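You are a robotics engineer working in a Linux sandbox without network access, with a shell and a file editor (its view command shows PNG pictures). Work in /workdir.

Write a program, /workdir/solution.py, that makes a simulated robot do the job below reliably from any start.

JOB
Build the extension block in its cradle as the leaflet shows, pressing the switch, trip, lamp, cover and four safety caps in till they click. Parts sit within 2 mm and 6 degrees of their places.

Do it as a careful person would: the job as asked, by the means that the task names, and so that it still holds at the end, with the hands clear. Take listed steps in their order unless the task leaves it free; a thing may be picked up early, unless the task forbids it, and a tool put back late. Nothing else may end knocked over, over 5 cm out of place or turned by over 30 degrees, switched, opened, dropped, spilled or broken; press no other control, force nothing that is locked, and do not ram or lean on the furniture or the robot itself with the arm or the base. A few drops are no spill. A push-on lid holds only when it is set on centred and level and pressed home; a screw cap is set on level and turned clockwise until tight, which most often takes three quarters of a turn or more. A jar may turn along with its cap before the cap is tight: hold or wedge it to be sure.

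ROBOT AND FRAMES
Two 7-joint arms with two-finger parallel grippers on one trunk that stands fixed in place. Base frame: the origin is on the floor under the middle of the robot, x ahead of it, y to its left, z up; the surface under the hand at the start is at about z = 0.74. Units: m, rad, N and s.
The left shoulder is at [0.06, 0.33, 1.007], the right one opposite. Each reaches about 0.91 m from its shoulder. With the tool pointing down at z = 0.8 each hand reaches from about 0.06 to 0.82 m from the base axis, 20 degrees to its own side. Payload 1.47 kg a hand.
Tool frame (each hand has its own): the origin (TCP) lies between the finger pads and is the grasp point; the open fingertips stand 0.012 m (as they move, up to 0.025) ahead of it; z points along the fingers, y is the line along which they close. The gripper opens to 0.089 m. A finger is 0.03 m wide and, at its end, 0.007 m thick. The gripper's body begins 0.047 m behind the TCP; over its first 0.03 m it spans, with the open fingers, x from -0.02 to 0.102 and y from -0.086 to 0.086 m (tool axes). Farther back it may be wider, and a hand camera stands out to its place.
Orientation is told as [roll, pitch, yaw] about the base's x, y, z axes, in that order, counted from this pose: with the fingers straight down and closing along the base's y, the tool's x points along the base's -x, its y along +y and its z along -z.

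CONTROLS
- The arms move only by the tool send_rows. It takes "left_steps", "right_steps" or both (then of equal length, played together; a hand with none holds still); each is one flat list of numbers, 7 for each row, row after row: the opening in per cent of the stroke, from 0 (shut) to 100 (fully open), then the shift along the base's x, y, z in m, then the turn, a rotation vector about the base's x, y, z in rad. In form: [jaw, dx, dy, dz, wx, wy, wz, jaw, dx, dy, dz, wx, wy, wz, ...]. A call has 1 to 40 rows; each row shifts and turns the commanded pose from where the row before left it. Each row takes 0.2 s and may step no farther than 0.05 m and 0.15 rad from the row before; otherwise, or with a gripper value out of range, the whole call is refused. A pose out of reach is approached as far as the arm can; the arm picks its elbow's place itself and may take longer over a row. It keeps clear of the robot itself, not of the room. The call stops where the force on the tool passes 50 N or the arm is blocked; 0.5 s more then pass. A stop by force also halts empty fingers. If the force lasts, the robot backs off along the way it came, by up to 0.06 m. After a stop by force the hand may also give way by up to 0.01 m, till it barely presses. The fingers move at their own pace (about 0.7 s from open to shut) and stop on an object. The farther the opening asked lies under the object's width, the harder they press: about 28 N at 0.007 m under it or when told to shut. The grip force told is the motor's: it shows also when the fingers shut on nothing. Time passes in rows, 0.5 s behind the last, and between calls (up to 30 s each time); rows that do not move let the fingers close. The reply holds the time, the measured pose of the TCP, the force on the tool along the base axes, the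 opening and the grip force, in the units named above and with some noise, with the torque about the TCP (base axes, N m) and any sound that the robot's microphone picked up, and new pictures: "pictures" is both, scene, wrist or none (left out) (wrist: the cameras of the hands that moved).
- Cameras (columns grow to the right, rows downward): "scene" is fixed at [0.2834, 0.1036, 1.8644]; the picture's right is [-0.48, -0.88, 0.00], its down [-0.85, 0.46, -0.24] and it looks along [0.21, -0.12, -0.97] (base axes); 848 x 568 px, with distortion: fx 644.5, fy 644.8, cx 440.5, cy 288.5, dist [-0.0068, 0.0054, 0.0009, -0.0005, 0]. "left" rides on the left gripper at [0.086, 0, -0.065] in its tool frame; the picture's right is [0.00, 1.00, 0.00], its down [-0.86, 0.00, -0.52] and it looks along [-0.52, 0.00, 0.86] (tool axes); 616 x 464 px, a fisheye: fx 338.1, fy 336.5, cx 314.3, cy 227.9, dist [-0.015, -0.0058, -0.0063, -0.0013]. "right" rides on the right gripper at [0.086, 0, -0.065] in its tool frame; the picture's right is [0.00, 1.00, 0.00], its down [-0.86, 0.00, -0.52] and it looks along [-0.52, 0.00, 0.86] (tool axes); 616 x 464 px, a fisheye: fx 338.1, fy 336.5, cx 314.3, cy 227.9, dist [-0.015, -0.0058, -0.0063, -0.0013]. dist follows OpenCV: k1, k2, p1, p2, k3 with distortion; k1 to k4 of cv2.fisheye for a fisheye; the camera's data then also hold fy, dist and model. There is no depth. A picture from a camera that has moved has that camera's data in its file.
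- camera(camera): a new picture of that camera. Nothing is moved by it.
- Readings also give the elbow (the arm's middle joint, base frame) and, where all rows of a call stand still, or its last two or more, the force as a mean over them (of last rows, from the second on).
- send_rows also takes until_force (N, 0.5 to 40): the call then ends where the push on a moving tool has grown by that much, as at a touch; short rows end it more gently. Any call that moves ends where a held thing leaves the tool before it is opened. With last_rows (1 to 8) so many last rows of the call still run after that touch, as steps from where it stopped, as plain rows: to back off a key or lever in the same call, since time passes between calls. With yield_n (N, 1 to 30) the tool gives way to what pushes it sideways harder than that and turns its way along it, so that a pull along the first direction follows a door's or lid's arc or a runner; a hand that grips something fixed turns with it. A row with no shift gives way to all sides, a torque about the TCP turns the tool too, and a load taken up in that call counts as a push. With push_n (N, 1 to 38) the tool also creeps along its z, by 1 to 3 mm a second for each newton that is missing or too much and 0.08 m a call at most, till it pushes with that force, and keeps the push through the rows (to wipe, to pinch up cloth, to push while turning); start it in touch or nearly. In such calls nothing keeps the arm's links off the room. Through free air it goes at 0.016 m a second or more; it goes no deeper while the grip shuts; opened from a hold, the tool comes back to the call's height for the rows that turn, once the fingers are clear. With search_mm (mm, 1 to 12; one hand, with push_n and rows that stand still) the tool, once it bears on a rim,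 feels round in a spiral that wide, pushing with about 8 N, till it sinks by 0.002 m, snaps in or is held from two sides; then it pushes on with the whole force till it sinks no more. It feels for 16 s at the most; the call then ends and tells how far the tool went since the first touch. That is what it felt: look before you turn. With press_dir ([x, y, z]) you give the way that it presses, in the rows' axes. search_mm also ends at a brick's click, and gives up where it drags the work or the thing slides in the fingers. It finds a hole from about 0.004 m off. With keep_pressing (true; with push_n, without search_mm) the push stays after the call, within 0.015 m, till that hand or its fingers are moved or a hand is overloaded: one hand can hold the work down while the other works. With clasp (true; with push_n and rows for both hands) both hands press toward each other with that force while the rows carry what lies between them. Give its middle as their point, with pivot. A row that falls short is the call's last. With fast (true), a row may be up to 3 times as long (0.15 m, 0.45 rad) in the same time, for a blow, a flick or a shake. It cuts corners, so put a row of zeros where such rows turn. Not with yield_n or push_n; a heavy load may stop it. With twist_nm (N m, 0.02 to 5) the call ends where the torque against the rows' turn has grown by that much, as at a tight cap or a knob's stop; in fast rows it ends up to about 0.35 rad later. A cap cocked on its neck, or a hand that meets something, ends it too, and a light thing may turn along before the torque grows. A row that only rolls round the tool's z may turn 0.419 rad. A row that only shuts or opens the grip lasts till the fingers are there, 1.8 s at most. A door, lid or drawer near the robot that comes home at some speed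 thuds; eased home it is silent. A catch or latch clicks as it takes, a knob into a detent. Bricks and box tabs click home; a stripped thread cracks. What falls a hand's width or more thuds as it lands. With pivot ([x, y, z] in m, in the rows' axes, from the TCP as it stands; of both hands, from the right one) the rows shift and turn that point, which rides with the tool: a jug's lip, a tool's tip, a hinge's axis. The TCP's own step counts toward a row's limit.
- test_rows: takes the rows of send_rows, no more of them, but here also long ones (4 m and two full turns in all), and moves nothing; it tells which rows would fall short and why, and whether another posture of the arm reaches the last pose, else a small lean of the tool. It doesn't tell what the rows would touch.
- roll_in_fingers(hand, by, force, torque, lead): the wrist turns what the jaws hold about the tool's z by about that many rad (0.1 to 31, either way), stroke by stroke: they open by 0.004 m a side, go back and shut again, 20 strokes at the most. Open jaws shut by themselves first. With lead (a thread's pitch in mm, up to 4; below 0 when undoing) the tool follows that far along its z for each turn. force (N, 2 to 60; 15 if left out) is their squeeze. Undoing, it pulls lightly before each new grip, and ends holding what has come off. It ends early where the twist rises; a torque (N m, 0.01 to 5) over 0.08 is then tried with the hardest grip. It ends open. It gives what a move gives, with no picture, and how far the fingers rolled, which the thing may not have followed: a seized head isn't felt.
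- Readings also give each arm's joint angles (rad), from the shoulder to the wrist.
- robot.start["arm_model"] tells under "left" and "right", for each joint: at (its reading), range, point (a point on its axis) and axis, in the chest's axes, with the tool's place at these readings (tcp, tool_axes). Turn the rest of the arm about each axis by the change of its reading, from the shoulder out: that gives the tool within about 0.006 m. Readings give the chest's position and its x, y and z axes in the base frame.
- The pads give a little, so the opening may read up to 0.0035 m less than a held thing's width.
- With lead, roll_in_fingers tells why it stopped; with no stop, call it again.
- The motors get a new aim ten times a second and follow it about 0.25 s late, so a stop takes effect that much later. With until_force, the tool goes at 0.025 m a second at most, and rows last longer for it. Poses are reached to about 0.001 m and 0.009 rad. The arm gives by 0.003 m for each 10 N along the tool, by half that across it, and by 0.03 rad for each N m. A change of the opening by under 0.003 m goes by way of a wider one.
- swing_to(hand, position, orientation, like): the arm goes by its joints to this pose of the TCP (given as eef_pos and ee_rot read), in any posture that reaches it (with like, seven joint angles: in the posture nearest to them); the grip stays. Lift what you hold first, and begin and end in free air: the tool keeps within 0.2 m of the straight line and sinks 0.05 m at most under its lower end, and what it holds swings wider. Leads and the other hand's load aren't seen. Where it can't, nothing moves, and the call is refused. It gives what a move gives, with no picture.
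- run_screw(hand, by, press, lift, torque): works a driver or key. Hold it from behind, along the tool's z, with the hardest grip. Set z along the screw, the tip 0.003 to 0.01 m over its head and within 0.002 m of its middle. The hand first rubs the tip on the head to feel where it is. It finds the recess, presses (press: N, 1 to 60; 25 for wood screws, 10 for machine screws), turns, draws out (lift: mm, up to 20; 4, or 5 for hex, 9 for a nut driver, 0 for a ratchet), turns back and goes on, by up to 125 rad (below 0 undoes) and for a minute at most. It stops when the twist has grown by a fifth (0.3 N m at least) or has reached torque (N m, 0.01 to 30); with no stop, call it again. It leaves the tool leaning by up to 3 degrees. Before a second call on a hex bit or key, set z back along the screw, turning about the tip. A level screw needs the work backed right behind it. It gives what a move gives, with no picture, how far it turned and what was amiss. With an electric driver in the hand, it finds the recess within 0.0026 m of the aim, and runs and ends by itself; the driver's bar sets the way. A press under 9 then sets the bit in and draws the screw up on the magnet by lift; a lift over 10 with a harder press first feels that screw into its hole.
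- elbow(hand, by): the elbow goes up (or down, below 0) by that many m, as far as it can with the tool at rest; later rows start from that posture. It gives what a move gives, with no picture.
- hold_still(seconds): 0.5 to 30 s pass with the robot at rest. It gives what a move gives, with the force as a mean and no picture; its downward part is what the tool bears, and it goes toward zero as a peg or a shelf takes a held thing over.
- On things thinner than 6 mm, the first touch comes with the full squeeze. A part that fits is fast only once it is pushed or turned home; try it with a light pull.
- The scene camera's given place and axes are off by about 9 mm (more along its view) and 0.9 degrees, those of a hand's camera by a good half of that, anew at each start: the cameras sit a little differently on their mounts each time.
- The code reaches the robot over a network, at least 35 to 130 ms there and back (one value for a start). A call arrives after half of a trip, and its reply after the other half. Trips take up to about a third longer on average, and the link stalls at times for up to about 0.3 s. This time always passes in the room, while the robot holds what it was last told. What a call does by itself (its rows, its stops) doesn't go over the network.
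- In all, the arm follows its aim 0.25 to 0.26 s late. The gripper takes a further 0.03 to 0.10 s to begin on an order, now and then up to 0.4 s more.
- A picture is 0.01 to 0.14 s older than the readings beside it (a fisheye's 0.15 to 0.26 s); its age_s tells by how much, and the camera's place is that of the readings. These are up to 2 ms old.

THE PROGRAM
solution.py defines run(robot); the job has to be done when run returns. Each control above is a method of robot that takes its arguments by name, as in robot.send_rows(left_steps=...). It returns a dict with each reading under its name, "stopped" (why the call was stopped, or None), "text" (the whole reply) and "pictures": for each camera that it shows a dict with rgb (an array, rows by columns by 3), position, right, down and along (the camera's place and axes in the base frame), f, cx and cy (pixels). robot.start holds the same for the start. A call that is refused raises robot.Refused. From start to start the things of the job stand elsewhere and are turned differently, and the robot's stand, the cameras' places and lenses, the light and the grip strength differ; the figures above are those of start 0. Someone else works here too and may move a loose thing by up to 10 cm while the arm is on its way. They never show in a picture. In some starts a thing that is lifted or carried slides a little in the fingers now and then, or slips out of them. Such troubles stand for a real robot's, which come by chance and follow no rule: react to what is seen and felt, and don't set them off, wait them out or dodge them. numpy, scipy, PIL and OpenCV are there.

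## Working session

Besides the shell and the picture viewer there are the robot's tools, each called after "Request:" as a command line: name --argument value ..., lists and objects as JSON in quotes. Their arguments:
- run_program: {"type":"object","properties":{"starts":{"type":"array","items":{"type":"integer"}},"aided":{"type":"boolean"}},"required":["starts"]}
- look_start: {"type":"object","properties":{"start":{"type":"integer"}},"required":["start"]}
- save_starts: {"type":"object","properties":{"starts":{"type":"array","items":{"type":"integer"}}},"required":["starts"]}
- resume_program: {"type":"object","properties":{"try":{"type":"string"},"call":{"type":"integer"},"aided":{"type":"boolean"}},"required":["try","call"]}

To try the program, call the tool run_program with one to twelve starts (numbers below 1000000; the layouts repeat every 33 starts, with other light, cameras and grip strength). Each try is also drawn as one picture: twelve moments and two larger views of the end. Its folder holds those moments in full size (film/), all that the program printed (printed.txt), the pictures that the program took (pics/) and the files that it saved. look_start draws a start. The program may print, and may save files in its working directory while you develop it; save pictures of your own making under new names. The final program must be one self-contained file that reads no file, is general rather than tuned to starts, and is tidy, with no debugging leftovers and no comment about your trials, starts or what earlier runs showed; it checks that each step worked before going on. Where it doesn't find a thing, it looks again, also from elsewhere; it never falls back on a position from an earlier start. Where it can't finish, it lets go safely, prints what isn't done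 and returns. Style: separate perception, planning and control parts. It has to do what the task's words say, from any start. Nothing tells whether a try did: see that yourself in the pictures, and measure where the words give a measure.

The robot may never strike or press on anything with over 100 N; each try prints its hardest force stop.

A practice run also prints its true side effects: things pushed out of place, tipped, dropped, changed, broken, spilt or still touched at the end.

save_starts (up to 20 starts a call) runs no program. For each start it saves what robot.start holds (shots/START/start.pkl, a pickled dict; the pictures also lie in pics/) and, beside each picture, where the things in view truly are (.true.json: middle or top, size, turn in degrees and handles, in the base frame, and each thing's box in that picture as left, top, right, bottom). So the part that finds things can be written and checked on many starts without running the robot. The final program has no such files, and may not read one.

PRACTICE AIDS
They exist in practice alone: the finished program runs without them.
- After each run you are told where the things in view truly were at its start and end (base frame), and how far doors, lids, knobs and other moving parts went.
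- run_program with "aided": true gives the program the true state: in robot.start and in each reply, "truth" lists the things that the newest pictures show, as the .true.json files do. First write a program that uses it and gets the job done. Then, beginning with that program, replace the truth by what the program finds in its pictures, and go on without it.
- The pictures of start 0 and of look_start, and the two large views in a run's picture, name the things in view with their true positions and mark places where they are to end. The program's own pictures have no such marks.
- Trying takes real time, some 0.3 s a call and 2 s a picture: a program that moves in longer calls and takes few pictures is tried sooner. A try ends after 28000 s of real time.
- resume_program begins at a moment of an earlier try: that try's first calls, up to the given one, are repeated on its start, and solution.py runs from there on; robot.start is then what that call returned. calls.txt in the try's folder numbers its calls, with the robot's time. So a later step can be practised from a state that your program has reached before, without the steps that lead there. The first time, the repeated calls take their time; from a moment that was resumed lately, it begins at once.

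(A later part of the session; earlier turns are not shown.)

```bash
cd /workdir; wc -l src/*.py dev/trace.py; cat src/90_job.py src/80_fitter.py
```

```text
   222 src/10_geometry.py
   110 src/20_models.py
   108 src/25_kinds.py
   182 src/30_view.py
    94 src/35_colour.py
   121 src/40_fit.py
   206 src/45_search.py
   109 src/50_arm.py
   116 src/55_bench.py
    79 src/60_grasps.py
   183 src/65_plans.py
    54 src/67_routes.py
   134 src/70_hand.py
   131 src/75_scout.py
   137 src/80_fitter.py
    95 src/90_job.py
    74 dev/trace.py
  2155 total
# ======================================================================================
# The job
# ======================================================================================

ATTEMPTS = 12


class Job:
    """Puts the parts in, in the leaflet's order."""

    def __init__(self, robot):
        link = Link(robot)
        self.hands = [Hand(link, index) for index in range(2)]
        self.bench = Bench()
        self.planner = Planner(self.bench, [hand.arm for hand in self.hands])
        self.mover = Mover(self.hands, self.bench, self.planner)
        self.scout = Scout(self.hands, self.bench, self.mover)
        self.fitter = Fitter(self.hands, self.bench, self.planner, self.mover, self.scout)

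    def remaining(self):
        return [(kind, seat) for kind in KINDS for seat in kind.seats
                if not any(seat is taken for _, taken in self.bench.seated)]

    def work(self):
        self.persist(self.scout.survey)
        while self.remaining():
            self.persist(functools.partial(self.advance, *self.remaining()[0]))

    def persist(self, step):
        """Repeats a step until it is done; after a setback the hands are emptied and the looks come from elsewhere."""
        for attempt in range(ATTEMPTS):
            try:
                self.fitter.empty_hands()
                if step() is not False:
                    self.scout.heading = 0.4
                    return
            except Setback as setback:
                print(f"Trying again: {setback}.")
                self.scout.heading += 1.3
        raise Setback("too many attempts at one step")

    def advance(self, kind, seat):
        """Takes a part one move nearer to a seat. Tells whether it is home."""
        bench, goal = self.bench, self.bench.shell @ seat
        if not any(part.kind is kind for part in bench.loose):
            self.scout.search(kind)
        part = max((part for part in bench.loose if part.kind is kind),
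                   key=lambda part: part.centre[1] + 2 * kind.overlaps(goal, part.pose))
        finder = self.scout.inspect(part)
        plan = self.planner.plan(part, seat)
        if plan is None:
            self.make_room(part, goal)
            return False
        clicked = self.fitter.carry_out(part, plan, finder)
        if not plan.seats:
            return False
        bench.loose.remove(part)
        self.scout.check_seat(self.hands[plan.place.hand], kind, seat)
        bench.seated.append((kind, seat))
        if kind.clicks and not clicked:
            self.fitter.press(apply(goal, kind.shape.high * Z))
        return True

    def make_room(self, part, goal):
        """Takes away the part that lies nearest to one that cannot be moved, or to its seat."""
        own = np.vstack([apply(pose, part.kind.shape.cloud[::10]) for pose in (part.pose, goal)])
        gaps = {other: other.kind.shape.distance(apply(inverse(other.pose), own)).min()
                for other in self.bench.loose if other is not part}
        for other in sorted((other for other in gaps if gaps[other] < 0.06), key=gaps.get):
            if self.planner.clearing(other):
                finder = self.scout.inspect(other)
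                plan = self.planner.clearing(other)
                if plan:
                    self.fitter.carry_out(other, plan, finder)
                    return
        raise Setback(f"no way was found to take up the {part.kind.name} and put it in")

    def leave(self):
        """Lets go of everything and takes both hands out of the way."""
        for step in (self.fitter.empty_hands, *(functools.partial(self.mover.park, hand) for hand in self.hands)):
            try:
                step()
            except Setback as setback:
                print(f"While leaving: {setback}.")


def run(robot):
    job = Job(robot)
    try:
        job.work()
    except Setback as setback:
        print(f"Giving up: {setback}.")
    job.leave()
    undone = [kind.name for kind, _ in job.remaining()]
    print(f"Not done: {', '.join(undone)}." if undone else "The extension block is built.")
# ======================================================================================
# Control: taking parts up, handing them over, and putting them in
# ======================================================================================

GIVE = 0.0005  # metres that the aim has to go on for each newton of push


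class Fitter:
    """Carries out plans."""

    def __init__(self, hands, bench, planner, mover, scout):
        self.hands, self.bench, self.planner, self.mover, self.scout = hands, bench, planner, mover, scout
        self.link = hands[0].link

    def carry_out(self, part, plan, finder):
        """Moves a part as planned. Tells whether a click was heard as it went in."""
        self._pick(part, plan.pick, finder)
        if plan.handover:
            self._hand_over(*plan.handover)
        hand = self.hands[plan.place.hand]
        tool, clicks = self._hover(hand, plan.place), self.link.clicks
        if plan.seats:
            self._insert(hand, tool)
        else:
            self._lower(hand, tool)
        self._let_go(hand, part)
        return self.link.clicks > clicks

    def _fail(self, hand, tool, reason):
        self.planner.failures.append((hand.index, tool))
        raise Setback(reason)

    def _pick(self, part, stance, finder):
        hand = self.hands[stance.hand]
        self.mover.travel(hand, backed(stance.tool, STANDOFF), stance.width + self.planner.spare(part, stance))
        self._seize(hand, part.kind, stance, self.scout.recheck(part, hand, finder) @ stance.tool)
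        self.bench.lose(part)

    def _seize(self, hand, kind, stance, tool):
        """Comes in along the fingers, shuts them, and checks the width of what they hold."""
        opening, standoff = hand.jaw, backed(tool, STANDOFF)
        hand.follow([*line(hand.aim, standoff, 0.005), *line(standoff, tool, 0.005)], until_force=5)
        miss = apply(inverse(hand.pose), tool[:3, 3])
        if norm(miss) < 0.003:
            hand.set_jaw(0)
            if hand.opening > SHUT and abs(hand.opening - stance.width) < 0.0032:
                hand.load = Part(kind, shifted(inverse(stance.tool) @ stance.pose, miss * (1, 0, 1)))
                return
            hand.set_jaw(opening)
        hand.glide(standoff, 0.01)
        self._fail(hand, tool, f"the fingers did not get hold of the {kind.name}")

    def _hand_over(self, giving, taking):
        giver, taker = self.hands[giving.hand], self.hands[taking.hand]
        self.mover.travel(giver, giving.tool)
        self.mover.travel(taker, backed(taking.tool, WITHDRAWAL), taking.width + 2 * LEAST_SPARE, alone=False)
        try:
            taker.glide(backed(taking.tool, STANDOFF))
            self.scout.check_load(giver, taker)
            grasp = inverse(taking.pose) @ taking.tool
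            pair = Grasps([(inverse(giver.load.pose), giving.width, 0), (grasp, taking.width, 0)])
            if pair.gaps([0], [1])[0] < 0.001:
                raise Setback(f"the {giver.load.kind.name} has slid too far to be handed over")
            self._seize(taker, giver.load.kind, taking, giver.pose @ giver.load.pose @ grasp)
            giver.load = None
            giver.set_jaw(giving.width + 2 * LEAST_SPARE)
        finally:
            empty = taker if giver.load else giver
            empty.glide(backed(empty.aim, WITHDRAWAL), 0.02)
            self.mover.park(empty)

    def _hover(self, hand, stance):
        """Brings a part over its place and trues it up there. Gives the tool's pose for that place."""
        relief = self.bench.relief()
        lift = max(0.02, relief.lift(stance.tool[None], hand_cloud(hand.opening, hand.load), aside=8, above=8)[0])
        self.mover.travel(hand, shifted(stance.tool, lift * Z))
        slid = self.scout.check_load(hand)
        tool = stance.pose @ inverse(hand.load.pose)
        if slid and np.isinf(relief.crowding(tool[None], np.array([hand.opening]))[0]):
            raise Setback(f"the {hand.load.kind.name} has slid too far in the fingers")
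        hand.glide(shifted(tool, lift * Z), 0.005)
        return tool

    def _sink(self, hand, tool, force, step):
        """Goes straight down until it pushes with about that force. Gives the height left to the tool's goal."""
        bottom = min(tool[2, 3], hand.aim[2, 3]) - force * GIVE
        hand.glide(shifted(hand.aim, Z * (bottom - hand.aim[2, 3])), step, until_force=force)
        return hand.pose[2, 3] - tool[2, 3]

    def _lower(self, hand, tool):
        if self._sink(hand, tool, 3, 0.004) > 0.005:
            self._fail(hand, tool, f"something is in the way of the {hand.load.kind.name}")

    def _insert(self, hand, tool):
        """Lowers a part into its seat, feels for the seat if it catches, and pushes it home."""
        kind, clicks = hand.load.kind, self.link.clicks
        if self._sink(hand, tool, 5, 0.004) > 0.003 and self._sink(hand, tool, 10, 0.002) > 0.003:
            hand.follow([hand.aim] * 2, push_n=10, search_mm=4, press_dir=[0, 0, -1])
        for force in (8, 14, 19) if kind.clicks else (8,):
            if hand.pose[2, 3] - tool[2, 3] < 0.003 and (force == 8 or self.link.clicks == clicks):
                hand.glide(shifted(hand.aim, Z * (hand.pose[2, 3] - force * GIVE - hand.aim[2, 3])), 0.002)
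        if hand.pose[2, 3] - tool[2, 3] > 0.002 and self.link.clicks == clicks:
            hand.glide(shifted(hand.aim, 0.02 * Z), 0.01)
            self._fail(hand, tool, f"the {kind.name} did not go into its seat")

    def _let_go(self, hand, part):
        """Takes the push off, opens a little and draws back."""
        hand.glide(hand.pose, 0.01)
        part.pose, hand.load = hand.pose @ hand.load.pose, None
        self.bench.loose.append(part)
        hand.set_jaw(hand.opening + LEAST_SPARE)
        hand.glide(backed(hand.aim, STANDOFF), 0.012)

    def press(self, point):
        """Presses with shut fingers on a point of what is seated. Tells whether that made a click."""
        stance, clicks = self.planner.pressing(point), self.link.clicks
        if stance:
            hand, tool = self.hands[stance.hand], shifted(stance.tool, -PRESS_GAP * Z)
            self.mover.travel(hand, shifted(tool, 0.015 * Z), 0)
            self._sink(hand, tool, 16, 0.002)
            hand.glide(shifted(tool, 0.02 * Z), 0.01)
        return self.link.clicks > clicks

    def empty_hands(self):
        """Lays down on the mat whatever a hand still holds."""
        for hand in self.hands:
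            if hand.load and hand.opening < SHUT:
                self.bench.last_seen[hand.load.kind] = np.r_[hand.pose[:2, 3], TABLE_TOP]
                hand.load = None
            if hand.load:
                stance = self.planner.release(hand.index, hand.load, hand.opening)
                if stance is None:
                    raise Setback(f"there is no place to lay down the {hand.load.kind.name}")
                self._lower(hand, self._hover(hand, stance))
                self._let_go(hand, Part(hand.load.kind, stance.pose))
```

```bash
cd /workdir; cat src/70_hand.py src/75_scout.py
```

```text
# ======================================================================================
# Control: the hands
# ======================================================================================

SHUT = 0.0015


class Setback(Exception):
    """A step did not work out; the scene has to be looked at again."""


class Link:
    """The robot, with its latest readings and the number of clicks that it has heard."""

    def __init__(self, robot):
        self.robot, self.readings, self.clicks = robot, robot.start, 0

    def call(self, control, **arguments):
        try:
            self.readings = getattr(self.robot, control)(**arguments)
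        except self.robot.Refused as refusal:
            raise Setback(f"{control} was refused: {refusal}") from None
        self.clicks += any(sound in str(self.readings.get("heard")) for sound in ("snap", "click"))
        return self.readings


class Hand:
    """Moves one tool and keeps track of the pose and opening that it was told, and of what it holds."""

    def __init__(self, link, index):
        self.link, self.index, self.side = link, index, ("left", "right")[index]
        self.arm = Arm(link.robot.start, self.side)
        self.mount = NOMINAL_MOUNT
        self.jaw, self.load = STROKE, None
        self.take_pose_as_aim()

    @property
    def pose(self):
        return tool_pose(self.link.readings, self.side)

    @property
    def joints(self):
        return np.array(self.link.readings[f"{self.side}_joint angles"])

    @property
    def opening(self):
        return self.link.readings[f"{self.side}_width"]

    def take_pose_as_aim(self):
        self.aim, self.poses_read = self.pose, 1

    def view(self):
        """The picture that came with the latest readings."""
        return View(self.link.readings["pictures"][self.side], self.pose, self.opening, self.mount)

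    def look(self):
        """A picture at rest. The aim is trued up by the mean of the poses read at such moments."""
        self.follow([self.aim] * 2, pictures="wrist")
        self.poses_read = min(self.poses_read + 1, 8)
        self.aim = nudged(self.aim, step_between(self.aim, self.pose) / self.poses_read)
        return self.view()

    def set_jaw(self, opening):
        self.jaw = min(opening, STROKE)
        self.follow([self.aim])

    def follow(self, poses, **options):
        """Sends the tool through the poses, a row each. Tells whether it came to the last."""
        for first in range(0, len(poses), 40):
            rows = []
            for pose in poses[first:first + 40]:
                rows += [100 * self.jaw / STROKE, *step_between(self.aim, pose).tolist()]
                self.aim = pose
            reply = self.link.call("send_rows", **{f"{self.side}_steps": rows}, **options)
            arrived = not reply["stopped"] and "out of reach" not in reply["text"]
            if not arrived or "push_n" in options:
                self.take_pose_as_aim()
            if self.load and self.opening < SHUT:
                raise Setback(f"the {self.load.kind.name} slipped out of the fingers")
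            if not arrived:
                return False
        return True

    def glide(self, goal, step=0.025, **options):
        """A straight move, by at most `step` a row."""
        return self.follow(line(self.aim, goal, step), **options)

    def swing(self, goal):
        angles = Rotation.from_matrix(goal[:3, :3] @ TOOL_DOWN).as_euler("xyz")
        posture = self.arm.posture(goal)
        self.link.call("swing_to", hand=self.side, position=goal[:3, 3].tolist(), orientation=angles.tolist(),
                       **({} if posture is None else {"like": posture.tolist()}))
        self.take_pose_as_aim()


class Mover:
    """Takes a hand across the bench while the other one waits at its side."""

    def __init__(self, hands, bench, planner):
        self.hands, self.bench, self.planner = hands, bench, planner

    def parking(self, hand):
        return pose_of(attitude(1.2 * hand.arm.outward), (0.33, 0.5 * hand.arm.outward, 0.97))

    def parked(self, hand):
        return norm(hand.aim[:3, 3] - self.parking(hand)[:3, 3]) < 0.02

    def park(self, hand):
        if not self.parked(hand):
            self.travel(hand, self.parking(hand), alone=False)

    def travel(self, hand, goal, jaw=None, alone=True):
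        """Goes to a pose, and sets the jaws on the way. A posture out of reach of rows is taken in open air."""
        if alone:
            self.park(self.hands[1 - hand.index])
        if not self._go(hand, goal, jaw):
            open_air = (0.42, 0.25 * hand.arm.outward, 0.98)
            if not self._go(hand, pose_of(hand.aim[:3, :3], open_air), None):
                hand.glide(shifted(hand.aim, Z * max(0, 0.95 - hand.aim[2, 3])))
            hand.swing(pose_of(goal[:3, :3], open_air))
            if not self._go(hand, goal, jaw):
                self.planner.failures.append((hand.index, goal))
                raise Setback(f"the {hand.side} arm found no way to its goal")

    def _go(self, hand, goal, jaw):
        other, jaw = self.hands[1 - hand.index], hand.jaw if jaw is None else jaw
        cloud = np.vstack([hand_cloud(hand.opening, hand.load), hand_cloud(max(jaw, hand.opening * bool(hand.load)))])
        way = route(hand.arm, hand.joints, hand.aim, goal, cloud, self.bench.relief(also=gripper(other.aim, other.opening)))
        if way is None or not hand.follow(way[0]):
            return False
        hand.jaw = jaw
        return hand.follow(way[1])


# ======================================================================================
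# Control: going to look
# ======================================================================================

# The point looked at (y outward), the tool's pitch and the camera's distance.
SURVEY_LOOKS = ((0.48, 0.35, 0.45, 0.26), (0.73, 0.35, 0.05, 0.28), (0.73, 0.11, 0.05, 0.28), (0.48, 0.11, 0.45, 0.26))
# The tool's yaw and pitch, the camera's distance, the jaws' opening, and how far along the shell it looks.
CALIBRATION_LOOKS = ((0, 0.45, 0.2, 0.089, 0.08), (0, -0.15, 0.16, 0.045, -0.07), (1.57, 0, 0.17, 0.02, 0.06),
                     (2.9, 0.3, 0.17, 0.066, -0.03), (4.5, 0.3, 0.19, 0.03, 0.04))
SEARCH_POINTS = [np.array([x, y, TABLE_TOP]) for x in (0.42, 0.62, 0.78) for y in (0, 0.22, -0.22, 0.44, -0.44)]


class Scout:
    """Moves the cameras to where they are needed and keeps the picture of the bench up to date."""

    def __init__(self, hands, bench, mover):
        self.hands, self.bench, self.mover = hands, bench, mover
        self.heading = 0.4

    def _look_from(self, hand, tools, jaw=STROKE):
        """The view from the first of some poses that the arm reaches, as a list of one or none."""
        for tool in tools:
            if hand.arm.posture(tool) is not None:
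                self.mover.travel(hand, tool, jaw)
                return [hand.look()]
        return []

    def _look_at(self, point, distance):
        """Views of a point from two sides, by the hand that is nearer or out already."""
        relief = self.bench.relief()
        for hand in sorted(self.hands, key=lambda h: 0.12 * self.mover.parked(h) - h.arm.outward * point[1]):
            tools = viewpoints(hand.arm, relief, point, distance, self.heading)
            if tools:
                return [view for tool in tools for view in self._look_from(hand, [tool])]
        return []

    def _finder(self, views):
        return Finder([Evidence(view, self.bench.shell) for view in views], self.bench.shell)

    def survey(self):
        """Finds the shell, trues up both cameras on it, and then finds everything else."""
        bench, views, shells = self.bench, [], []
        for hand in self.hands:
            own = []
            for x, y, pitch, distance in SURVEY_LOOKS:
                point = np.array([x, y * hand.arm.outward, BOARD_TOP])
                yaw = np.arctan2(*(point - hand.arm.shoulder)[1::-1]) + 0.4 * hand.arm.outward
                own += self._look_from(hand, [camera_pose(point, distance, attitude(yaw, p)) for p in (pitch, pitch - 0.25)])
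            shells.append(self._calibrate(hand, shells[0] if shells else self._finder(own).find_shell()))
            bench.shell = nudged(shells[0], step_between(shells[0], shells[-1]) / 2)
            for view in own:
                view.set_mount(hand.mount)
            views += own
        finder = self._finder(views)
        bench.leaflet = finder.find_leaflet()
        finder.blank([(LEAFLET, bench.leaflet)])
        bench.loose = finder.take_stock(bench.missing())
        bench.clutter = finder.clutter()

    def _calibrate(self, hand, shell):
        views, outward = [], hand.arm.outward
        for yaw, pitch, distance, jaw, along in CALIBRATION_LOOKS:
            point = shell[:3, 3] + (0, along * outward, 0.008)
            views += self._look_from(hand, [camera_pose(point, distance, attitude(outward * yaw + s, pitch)) for s in (0, 0.3, -0.3)], jaw)
        mount, shell, share = max((calibrate(views, start) for start in shell @ SHELL_KIND.twins), key=lambda fit: fit[2])
        if share < 0.5:
            raise Setback("the shell was not made out")
        hand.mount = mount
        return shell

    def search(self, kind):
        """Looks for a part whose place is not known: first where it was last, then everywhere."""
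        bench = self.bench
        last = bench.last_seen.get(kind)
        for point in SEARCH_POINTS if last is None else [last, *sorted(SEARCH_POINTS, key=lambda p: norm(p - last))]:
            views = self._look_at(point, 0.22)
            if views:
                finder = self._finder(views)
                finder.blank([(LEAFLET, bench.leaflet), *bench.parts()])
                bench.loose += finder.take_stock(bench.missing(), (point[:2] - 0.16, point[:2] + 0.16))
            if any(part.kind is kind for part in bench.loose):
                return
        raise Setback(f"no {kind.name} was found")

    def inspect(self, part):
        """Finds the exact pose of a part and of its neighbours. Gives the finder for a last look."""
        bench = self.bench
        finder = self._finder(self._look_at(part.centre, 0.14 + 0.25 * part.kind.shape.size[0]))
        finder.blank([(LEAFLET, bench.leaflet)])
        for other in bench.loose:
            if other is not part and norm(other.centre - part.centre) < 0.05 + (other.kind.shape.size[0] + part.kind.shape.size[0]) / 2:
                sighting = finder.fit(other.kind, other.pose)
                if sighting.trust > 1 and sighting.seen > 1500:
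                    other.pose = finder.settle(sighting).pose
        finder.blank(bench.parts(but=part))
        sighting = finder.identify(part, 0.04) if finder.sights else None
        if sighting is None:
            bench.lose(part)
            raise Setback(f"the {part.kind.name} is not where it was")
        part.pose = sighting.pose
        return finder

    def recheck(self, part, hand, finder):
        """A last look from just above a part. Gives the small motion by which its pose was corrected."""
        kind, before, last = part.kind, part.pose, self._finder([hand.look()])
        last.blank([(LEAFLET, self.bench.leaflet), *self.bench.parts(but=part)])
        finder = Finder(finder.sights + last.sights, finder.shell)
        part.pose = kind.nearest_twin(finder.confirm(finder.fit(kind, before, FINE)).pose, before)
        distance, angle = kind.offset(part.pose, before)
        if distance > 0.004 or angle > 0.2 or last.fit(kind, part.pose, FINE).trust < 0.8:
            raise Setback(f"the {kind.name} does not lie as it seemed to")
        return part.pose @ inverse(before)

    def check_load(self, hand, helper=None):
        """Finds how a part lies in the fingers. Tells whether it has slid."""
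        kind, views = hand.load.kind, [each.look() for each in (hand, helper) if each]
        finder, tool = self._finder(views), views[0].tool
        if helper:
            finder.sights[0].blank(jaws(views[1].tool, views[1].opening))
            finder.sights[1].blank(jaws(tool, views[0].opening))
        before = hand.load.pose
        hand.load.pose = inverse(tool) @ finder.find_held(kind, tool @ before, tool).pose
        distance, angle = kind.offset(hand.load.pose, before)
        return distance > 0.002 or angle > 0.08

    def check_seat(self, hand, kind, seat):
        """Where a part that was just let go is seen to be."""
        bench = self.bench
        return self._finder([hand.look()]).find_seated(kind, bench.shell @ seat, [(SHELL, bench.shell), *bench.parts()])
```

```bash
cd /workdir; cat dev/trace.py; cat src/25_kinds.py; cat src/67_routes.py
```

```text
# ---- development hooks
import pickle as _pk, time as _tm, traceback as _tb, zlib as _zl
np.set_printoptions(precision=1, suppress=True, linewidth=200)
_LOG = open('trace.txt', 'w', buffering=1); _PIC = open('log.pks', 'wb'); _S = {'n': 0, 'pic': 0, 'tag': ''}
_KEY = {'contact rail':'rail','terminal block':'terminal','cord entry':'entry','switch':'switch','trip':'trip','lamp':'lamp','outlet insert':'insert','cover':'cover','safety cap':'cap'}
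def _say(*a): print('%4d %5.0f' % (_S['n'], _S.get('clock', 0)), *a, file=_LOG)
def _dump(*a): _pk.dump(a, _PIC); _PIC.flush()
def _true(kind, pose):
    c = kind.centre(pose); ts = [t for t in _S.get('truth') or [] if _KEY[kind.name] in t['name']]
    if not ts: return ''
    t = min(ts, key=lambda t: norm(c - t['centre']))
    return 'err%s tilt %.0f/%d' % ((c - t['centre']) * 1000, np.degrees(np.arccos(np.clip(pose[2, 2], -1, 1))), t['tilt'])
def _q(s): return 'f%.2f r%.2f s%.2f' % (s.fill, s.rim, s.sharp)
def _wrap(cls, name, after=None, before=None):
    old = getattr(cls, name)
    def new(self, *a, **k):
        if before: before(self, *a, **k)
        r = old(self, *a, **k)
        if after: after(r, self, *a, **k)
        return r
    setattr(cls, name, new)
def _called(r, self, control, **k):
    _S['n'] += 1; _S['clock'] = r['clock']
    if r.get('truth'): _S['truth'] = r['truth']
    if r.get('heard'): _say('   heard', r['heard'])
    if r['stopped'] and 'until_force' not in k or 'out of reach' in r['text'] or control != 'send_rows' or 'push_n' in k:
        _say('   !!', control, r['stopped'], [l for l in r['text'].split('\n') if not l.startswith(('left_', 'right_', 'clock', 'chest', 'truth'))][:4])
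_wrap(Link, 'call', _called)
def _looked(v, hand):
    _S['pic'] += 1; v.number = _S['pic']; p = dict(hand.link.readings['pictures'][hand.side]); p['rgb'] = cv2.imencode('.png', v.rgb)[1]
    _dump('view', v.number, _S['n'], hand.index, p, v.tool, v.opening, hand.mount, hand.link.readings.get('truth'))
_wrap(Hand, 'look', _looked)
def _state(b): return dict(shell=b.shell, leaflet=b.leaflet, loose=[(p.kind.name, p.pose) for p in b.loose], seated=[(k.name, s) for k, s in b.seated], clutter=b.clutter)
def _surveyed(r, sc):
    _say('survey', len(sc.bench.loose), 'missing', [k.name for k in sc.bench.missing()], 'shell', sc.bench.shell[:3, 3] * 1000, 'clutter', len(sc.bench.clutter), 'cpu %.0f' % _tm.process_time())
    _dump('survey', _state(sc.bench), [h.mount for h in sc.hands])
_wrap(Scout, 'survey', _surveyed)
_wrap(Scout, '_calibrate', lambda r, sc, hand, shell: _say('cal', hand.side, r[:3, 3] * 1000, 'from', shell[:3, 3] * 1000))
_wrap(Scout, 'search', lambda r, sc, kind: _say('  found', kind.name, [(p.centre * 1000) for p in sc.bench.loose if p.kind is kind]), lambda sc, kind: _say('  search', kind.name))
def _nums(f): return [s.view.number for s in f.sights]
def _ident(r, f, part, radius):
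    _say('  seen', _nums(f), (r.centre * 1000, _true(part.kind, r.pose), _q(r)) if r else None); _dump('identify', _nums(f), part.kind.name, part.pose, r and r.pose, _state(_S['job'].bench))
_wrap(Finder, 'identify', _ident)
_wrap(Job, 'advance', None, lambda j, kind, seat: (_S.update(job=j), _say('==', kind.name, seat[:2, 3] * 1000, 'cpu %.0f' % _tm.process_time())))
def _desc(s):
    g = inverse(s.pose) @ s.tool
    return '%s t%.0f c%s tip%s' % ('LR'[s.hand], np.degrees(np.arccos(np.clip(-s.tool[2, 2], -1, 1))), 'xyz'[np.argmax(abs(g[:3, 1]))], (apply(g, Z * fingertip_lead(s.width)) * 1000).round().astype(int).tolist())
def _planned(p, pl, part, *a):
    _say('  plan', p and '%.1f %s %s-> %s %s' % (p.cost, _desc(p.pick), 'HANDOVER ' if p.handover else '', _desc(p.place), 'SEAT' if p.seats else 'mat%s' % (p.place.pose[:2, 3] * 1000)))
_wrap(Planner, 'plan', _planned); _wrap(Planner, 'clearing', _planned)
_wrap(Scout, 'recheck', lambda r, sc, part, hand, f: _say('  recheck', (part.centre - apply(inverse(r), part.centre)) * 1000, _true(part.kind, part.pose)))
_wrap(Fitter, '_seize', lambda r, ft, hand, kind, st, tool: _say('  seized w%.1f/%.1f' % (hand.opening * 1000, st.width * 1000), 'miss', apply(inverse(hand.pose), tool[:3, 3]) * 1000))
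def _held(r, f, kind, pose, tool):
    d = step_between(*[inverse(tool) @ p @ pose_of(position=kind.shape.middle) for p in (pose, r.pose)])
    _say('  held', _nums(f), d[:3] * 1000, np.degrees(d[3:]), _q(r), _true(kind, r.pose), 'prior', _true(kind, pose)); _dump('held', _nums(f), kind.name, pose, tool, r.pose, _state(_S['job'].bench))
_wrap(Finder, 'find_held', _held)
def _force(h): return np.array(h.link.readings[h.side + '_wrist_force'])
_wrap(Fitter, '_sink', lambda r, ft, hand, tool, force, step: _say('  sink', force, 'left %.1f' % (r * 1000), (hand.pose[:2, 3] - tool[:2, 3]) * 1000))
_wrap(Fitter, '_insert', lambda r, ft, hand, tool: _say('  pushed', (hand.pose[:3, 3] - tool[:3, 3]) * 1000, 'F', _force(hand)))
def _seated(r, f, kind, pose, sur):
    d, a = kind.offset(r.pose, pose)
    _say('  seat', _nums(f), (r.centre - kind.centre(pose)) * 1000, '%.1f deg' % np.degrees(a), _q(r), 'true', _true(kind, pose)); _dump('seat', _nums(f), kind.name, pose, r.pose, _state(_S['job'].bench))
_wrap(Finder, 'find_seated', _seated)
_wrap(Fitter, 'press', lambda r, ft, p: _say('  pressed', r))
_old_init = Setback.__init__
def _init(self, *a): _old_init(self, *a); _say('  SETBACK', *a)
Setback.__init__ = _init
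_run = run
def run(robot):
    try: _run(robot)
    except Exception: _say(_tb.format_exc()); raise
    finally: _say('END cpu %.0f' % _tm.process_time())
# ======================================================================================
# The parts of the job, in the leaflet's order, and where they belong in the shell
# ======================================================================================


class Kind:
    """One sort of part: its shape, the ways in which it can lie, and its seats."""

    DIRECTIONS = unit(np.array([p for p in itertools.product(range(-4, 5), repeat=3) if np.abs(p).max() == 4], float))
    INSIDE, AROUND = 96, 24

    def __init__(self, name, shape, seats=(), tips=(), symmetry=2, reversible=False, clicks=False):
        self.name, self.shape, self.clicks = name, shape, clicks
        self.seats = [pose_of(position=np.array(seat) * MM) for seat in seats]
        self.round, self.slender = symmetry > 2, shape.size[0] > 8 * shape.size[1:].max()
        self.twins = np.array([about(shape.middle, turn(Z * 2 * np.pi * k / symmetry) @ turn(X * np.pi * flip))
                               for flip in range(1 + reversible) for k in range(symmetry)])
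        self.lookalikes = [about(shape.middle, rotation) for rotation in Rotation.create_group("O").as_matrix()
                           if (np.abs(np.abs(rotation) @ shape.size / shape.size - 1) < 0.25).all()]
        self.rests = np.array([self._rest(np.radians([*tip, 0])) for tip in ((0, 0), *tips)])

    def _rest(self, tip):
        """The part on the level z = 0, tipped about like that, with its middle over the origin."""
        faces = ConvexHull(self.shape.corners).equations
        face = faces[np.argmin(faces[:, :3] @ turn(tip)[2])]
        rotation = shortest_turn(turn(tip) @ face[:3], -Z) @ turn(tip)
        return pose_of(rotation, [*(-rotation @ self.shape.middle)[:2], -face[3]])

    def aspects(self):
        """For each of many directions: points over what is seen and round it, their colours, and the area."""
        return [np.array(column) for column in zip(*map(self._aspect, self.DIRECTIONS))]

    def _aspect(self, direction):
        shape = self.shape
        seen = np.flatnonzero(shape.skin_normals @ direction > 0.01)
        seen = seen[~shape.crosses(direction, shape.skin_points[seen] + 0.05 * MM * shape.skin_normals[seen])]
        seen = seen[np.argsort(shape.skin_colours[seen] + 0.618 * seen % 1)]
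        sums = np.cumsum(shape.skin_areas[seen] * (shape.skin_normals[seen] @ direction))
        seen = seen[np.searchsorted(sums, (np.arange(self.INSIDE) + 0.5) / self.INSIDE * sums[-1])]
        axes = np.array([perpendicular(direction), np.cross(direction, perpendicular(direction))])
        hull = shape.corners[ConvexHull(shape.corners @ axes.T).vertices]
        sides = np.roll(hull, -1, axis=0) - hull
        ends = np.cumsum(norm(sides @ axes.T))
        places = (np.arange(self.AROUND) + 0.5) / self.AROUND * ends[-1]
        side = np.searchsorted(ends, places)
        around = hull[side] + sides[side] * (1 - (ends[side] - places) / norm(sides[side] @ axes.T))[:, None]
        around += 0.004 * unit(np.cross(sides[side], direction))
        return (np.vstack([shape.skin_points[seen], around]).astype(np.float32),
                np.r_[shape.skin_colours[seen], np.full(self.AROUND, shape.solids[0].colour)], sums[-1])

    def centre(self, pose):
        return apply(pose, self.shape.middle)

    def nearest_rest(self, pose):
        """The part lying over the origin in the way that is nearest to a pose."""
        rests = (self.rests[:, None] @ self.twins).reshape(-1, 4, 4)
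        rest = rests[np.argmax(rests[:, 2, :3] @ pose[2, :3])]
        rotation = shortest_turn(pose[:3, :3] @ rest[2, :3], Z) @ pose[:3, :3]
        return pose_of(rotation, self.centre(rest) - rotation @ self.shape.middle)

    def overlaps(self, pose, other):
        local = apply(inverse(pose), self.centre(other)) - self.shape.middle
        return (np.abs(local) < self.shape.size / 2 + 0.005).all()

    def nearest_twin(self, pose, goal):
        """Of the poses that cannot be told from the given one, the nearest to a goal."""
        twins = pose @ self.twins
        return twins[np.argmax(np.sum(twins[:, :3, :3] * goal[:3, :3], axis=(1, 2)))]

    def offset(self, pose, goal):
        """Distance and angle between two poses of the part, its symmetry allowed for."""
        likeness = (np.sum(self.nearest_twin(pose, goal)[:3, :3] * goal[:3, :3]) - 1) / 2
        angle = np.arccos(np.clip(pose[:3, 2] @ goal[:3, 2] if self.round else likeness, -1, 1))
        return norm(self.centre(pose) - self.centre(goal)), angle


class Part:
    """A part at a pose."""

    def __init__(self, kind, pose):
        self.kind, self.pose = kind, pose

    @property
    def body(self):
        return self.kind.shape, self.pose

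    @property
    def centre(self):
        return self.kind.centre(self.pose)


SHELL_KIND = Kind("shell", SHELL_BULK)
LEAFLET_KIND = Kind("leaflet", LEAFLET_FOOT, symmetry=1)
ANY_SIDE = ((90, 0), (0, 90), (180, 0))
KINDS = [
    Kind("contact rail", RAIL, [(38, 9.5 * s, FLOOR) for s in BOTH], ((80, 0), (180, 0))),
    Kind("terminal block", TERMINAL, [(-113, 0, FLOOR)], ANY_SIDE),
    Kind("cord entry", ENTRY, [(-130.75, 0, 3.8)], ANY_SIDE[:2], reversible=True),
    Kind("switch", SWITCH, [(-87, 0, FLOOR)], ANY_SIDE, clicks=True),
    Kind("trip", TRIP, [(-57, -11, FLOOR)], ANY_SIDE[:2], clicks=True),
    Kind("lamp", LAMP, [(-57, 14, FLOOR)], ((0, 90),), symmetry=12, clicks=True),
    Kind("outlet insert", INSERT, [(x, 0, FLOOR) for x in OUTLETS], ((90, 0), (0, 55), (180, 0))),
    Kind("cover", COVER, [(0, 0, 15)], ((90, 0), (-90, 0), (180, 0)), symmetry=1, clicks=True),
    Kind("safety cap", CAP, [(x, 0, 21.5) for x in OUTLETS], ((0, 39), (0, 132), (102, 0), (180, 0)), clicks=True),
]


# ======================================================================================
# Planning: ways through the air, and places to look from
# ======================================================================================

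STRIDE = 0.04


def route(arm, joints, start, goal, cloud, relief):
    """A rise, and a way from there over everything to the goal; None where the arm cannot follow."""
    posture = arm.posture(goal)
    if posture is None:
        return None
    blend, angle = arm.attitudes(start, joints, goal, posture)
    ways = []
    for pull in (0, 0.08, 0.18):
        first, last = (shifted(pose, -X * np.clip(pose[0, 3] - 0.45, 0, pull)) for pose in (start, goal))
        way = last[:3, 3] - first[:3, 3]
        shares = np.linspace(0, 1, 2 + int(max(norm(way) / STRIDE, angle / 0.115)))
        poses = [pose_of(blend(share), first[:3, 3] + share * way) for share in shares]
        poses = np.array([start, *line(start, first, STRIDE), *poses, *line(last, goal, STRIDE)] if pull else poses)
        lifts = relief.lift(poses, cloud)
        poses[:, 2, 3] = poses[:, 2, 3].clip((poses[:, 2, 3] + lifts)[lifts > 0].max(initial=0))
        ways.append((lifts.max().clip(0) + 0.3 * pull, poses))
    for _, poses in sorted(ways, key=lambda way: way[0]):
        rise = line(start, poses[0], 0.025) if poses[0, 2, 3] > start[2, 3] else []
        onward = list(poses[1:]) + ([poses[-1], *line(poses[-1], goal, 0.025)] if poses[-1, 2, 3] > goal[2, 3] else [])
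        if arm.follows(rise + onward, joints) is not None:
            return rise, onward
    return None


def camera_pose(point, distance, rotation):
    """The tool pose with that attitude from which the camera looks straight at a point."""
    return pose_of(rotation, point - rotation @ apply(NOMINAL_MOUNT, distance * Z))


def viewpoints(arm, relief, point, distance, heading):
    """Two tool poses that see a point from different sides, the first from near a heading."""
    bearing = np.arctan2(*(point - arm.shoulder)[1::-1])
    looks = np.array(list(itertools.product(np.array([0.4, 1.0, 1.7, 2.3, 2.9, -2.3, -1.7, -1.0, -0.4]),
                                            (0, -0.3, -0.55, 0.3), (0, 0.03, 0.07))))
    tools = np.array([camera_pose(point, distance + farther, attitude(bearing + arm.outward * yaw, pitch))
                      for yaw, pitch, farther in looks])
    costs = arm.strain(tools) / 2 + 2 * np.abs(looks[:, 1]) + 20 * looks[:, 2]
    costs[relief.lift(tools, hand_cloud(STROKE), aside=12, above=12) > 0] = np.inf
    chosen, wishes = [], 0.5 * np.abs(np.angle(np.exp(1j * (looks[:, 0] - heading))))
    for _ in range(2):
        best = next((k for k in np.argsort(costs + wishes)[:30] if np.isfinite(costs[k]) and arm.reaches(tools[k])), None)
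        if best is not None:
            chosen.append(tools[best])
            wishes = 2.5 * np.abs(np.abs(looks[:, 0] - looks[best, 0]) - 1.3)
    return chosen
```

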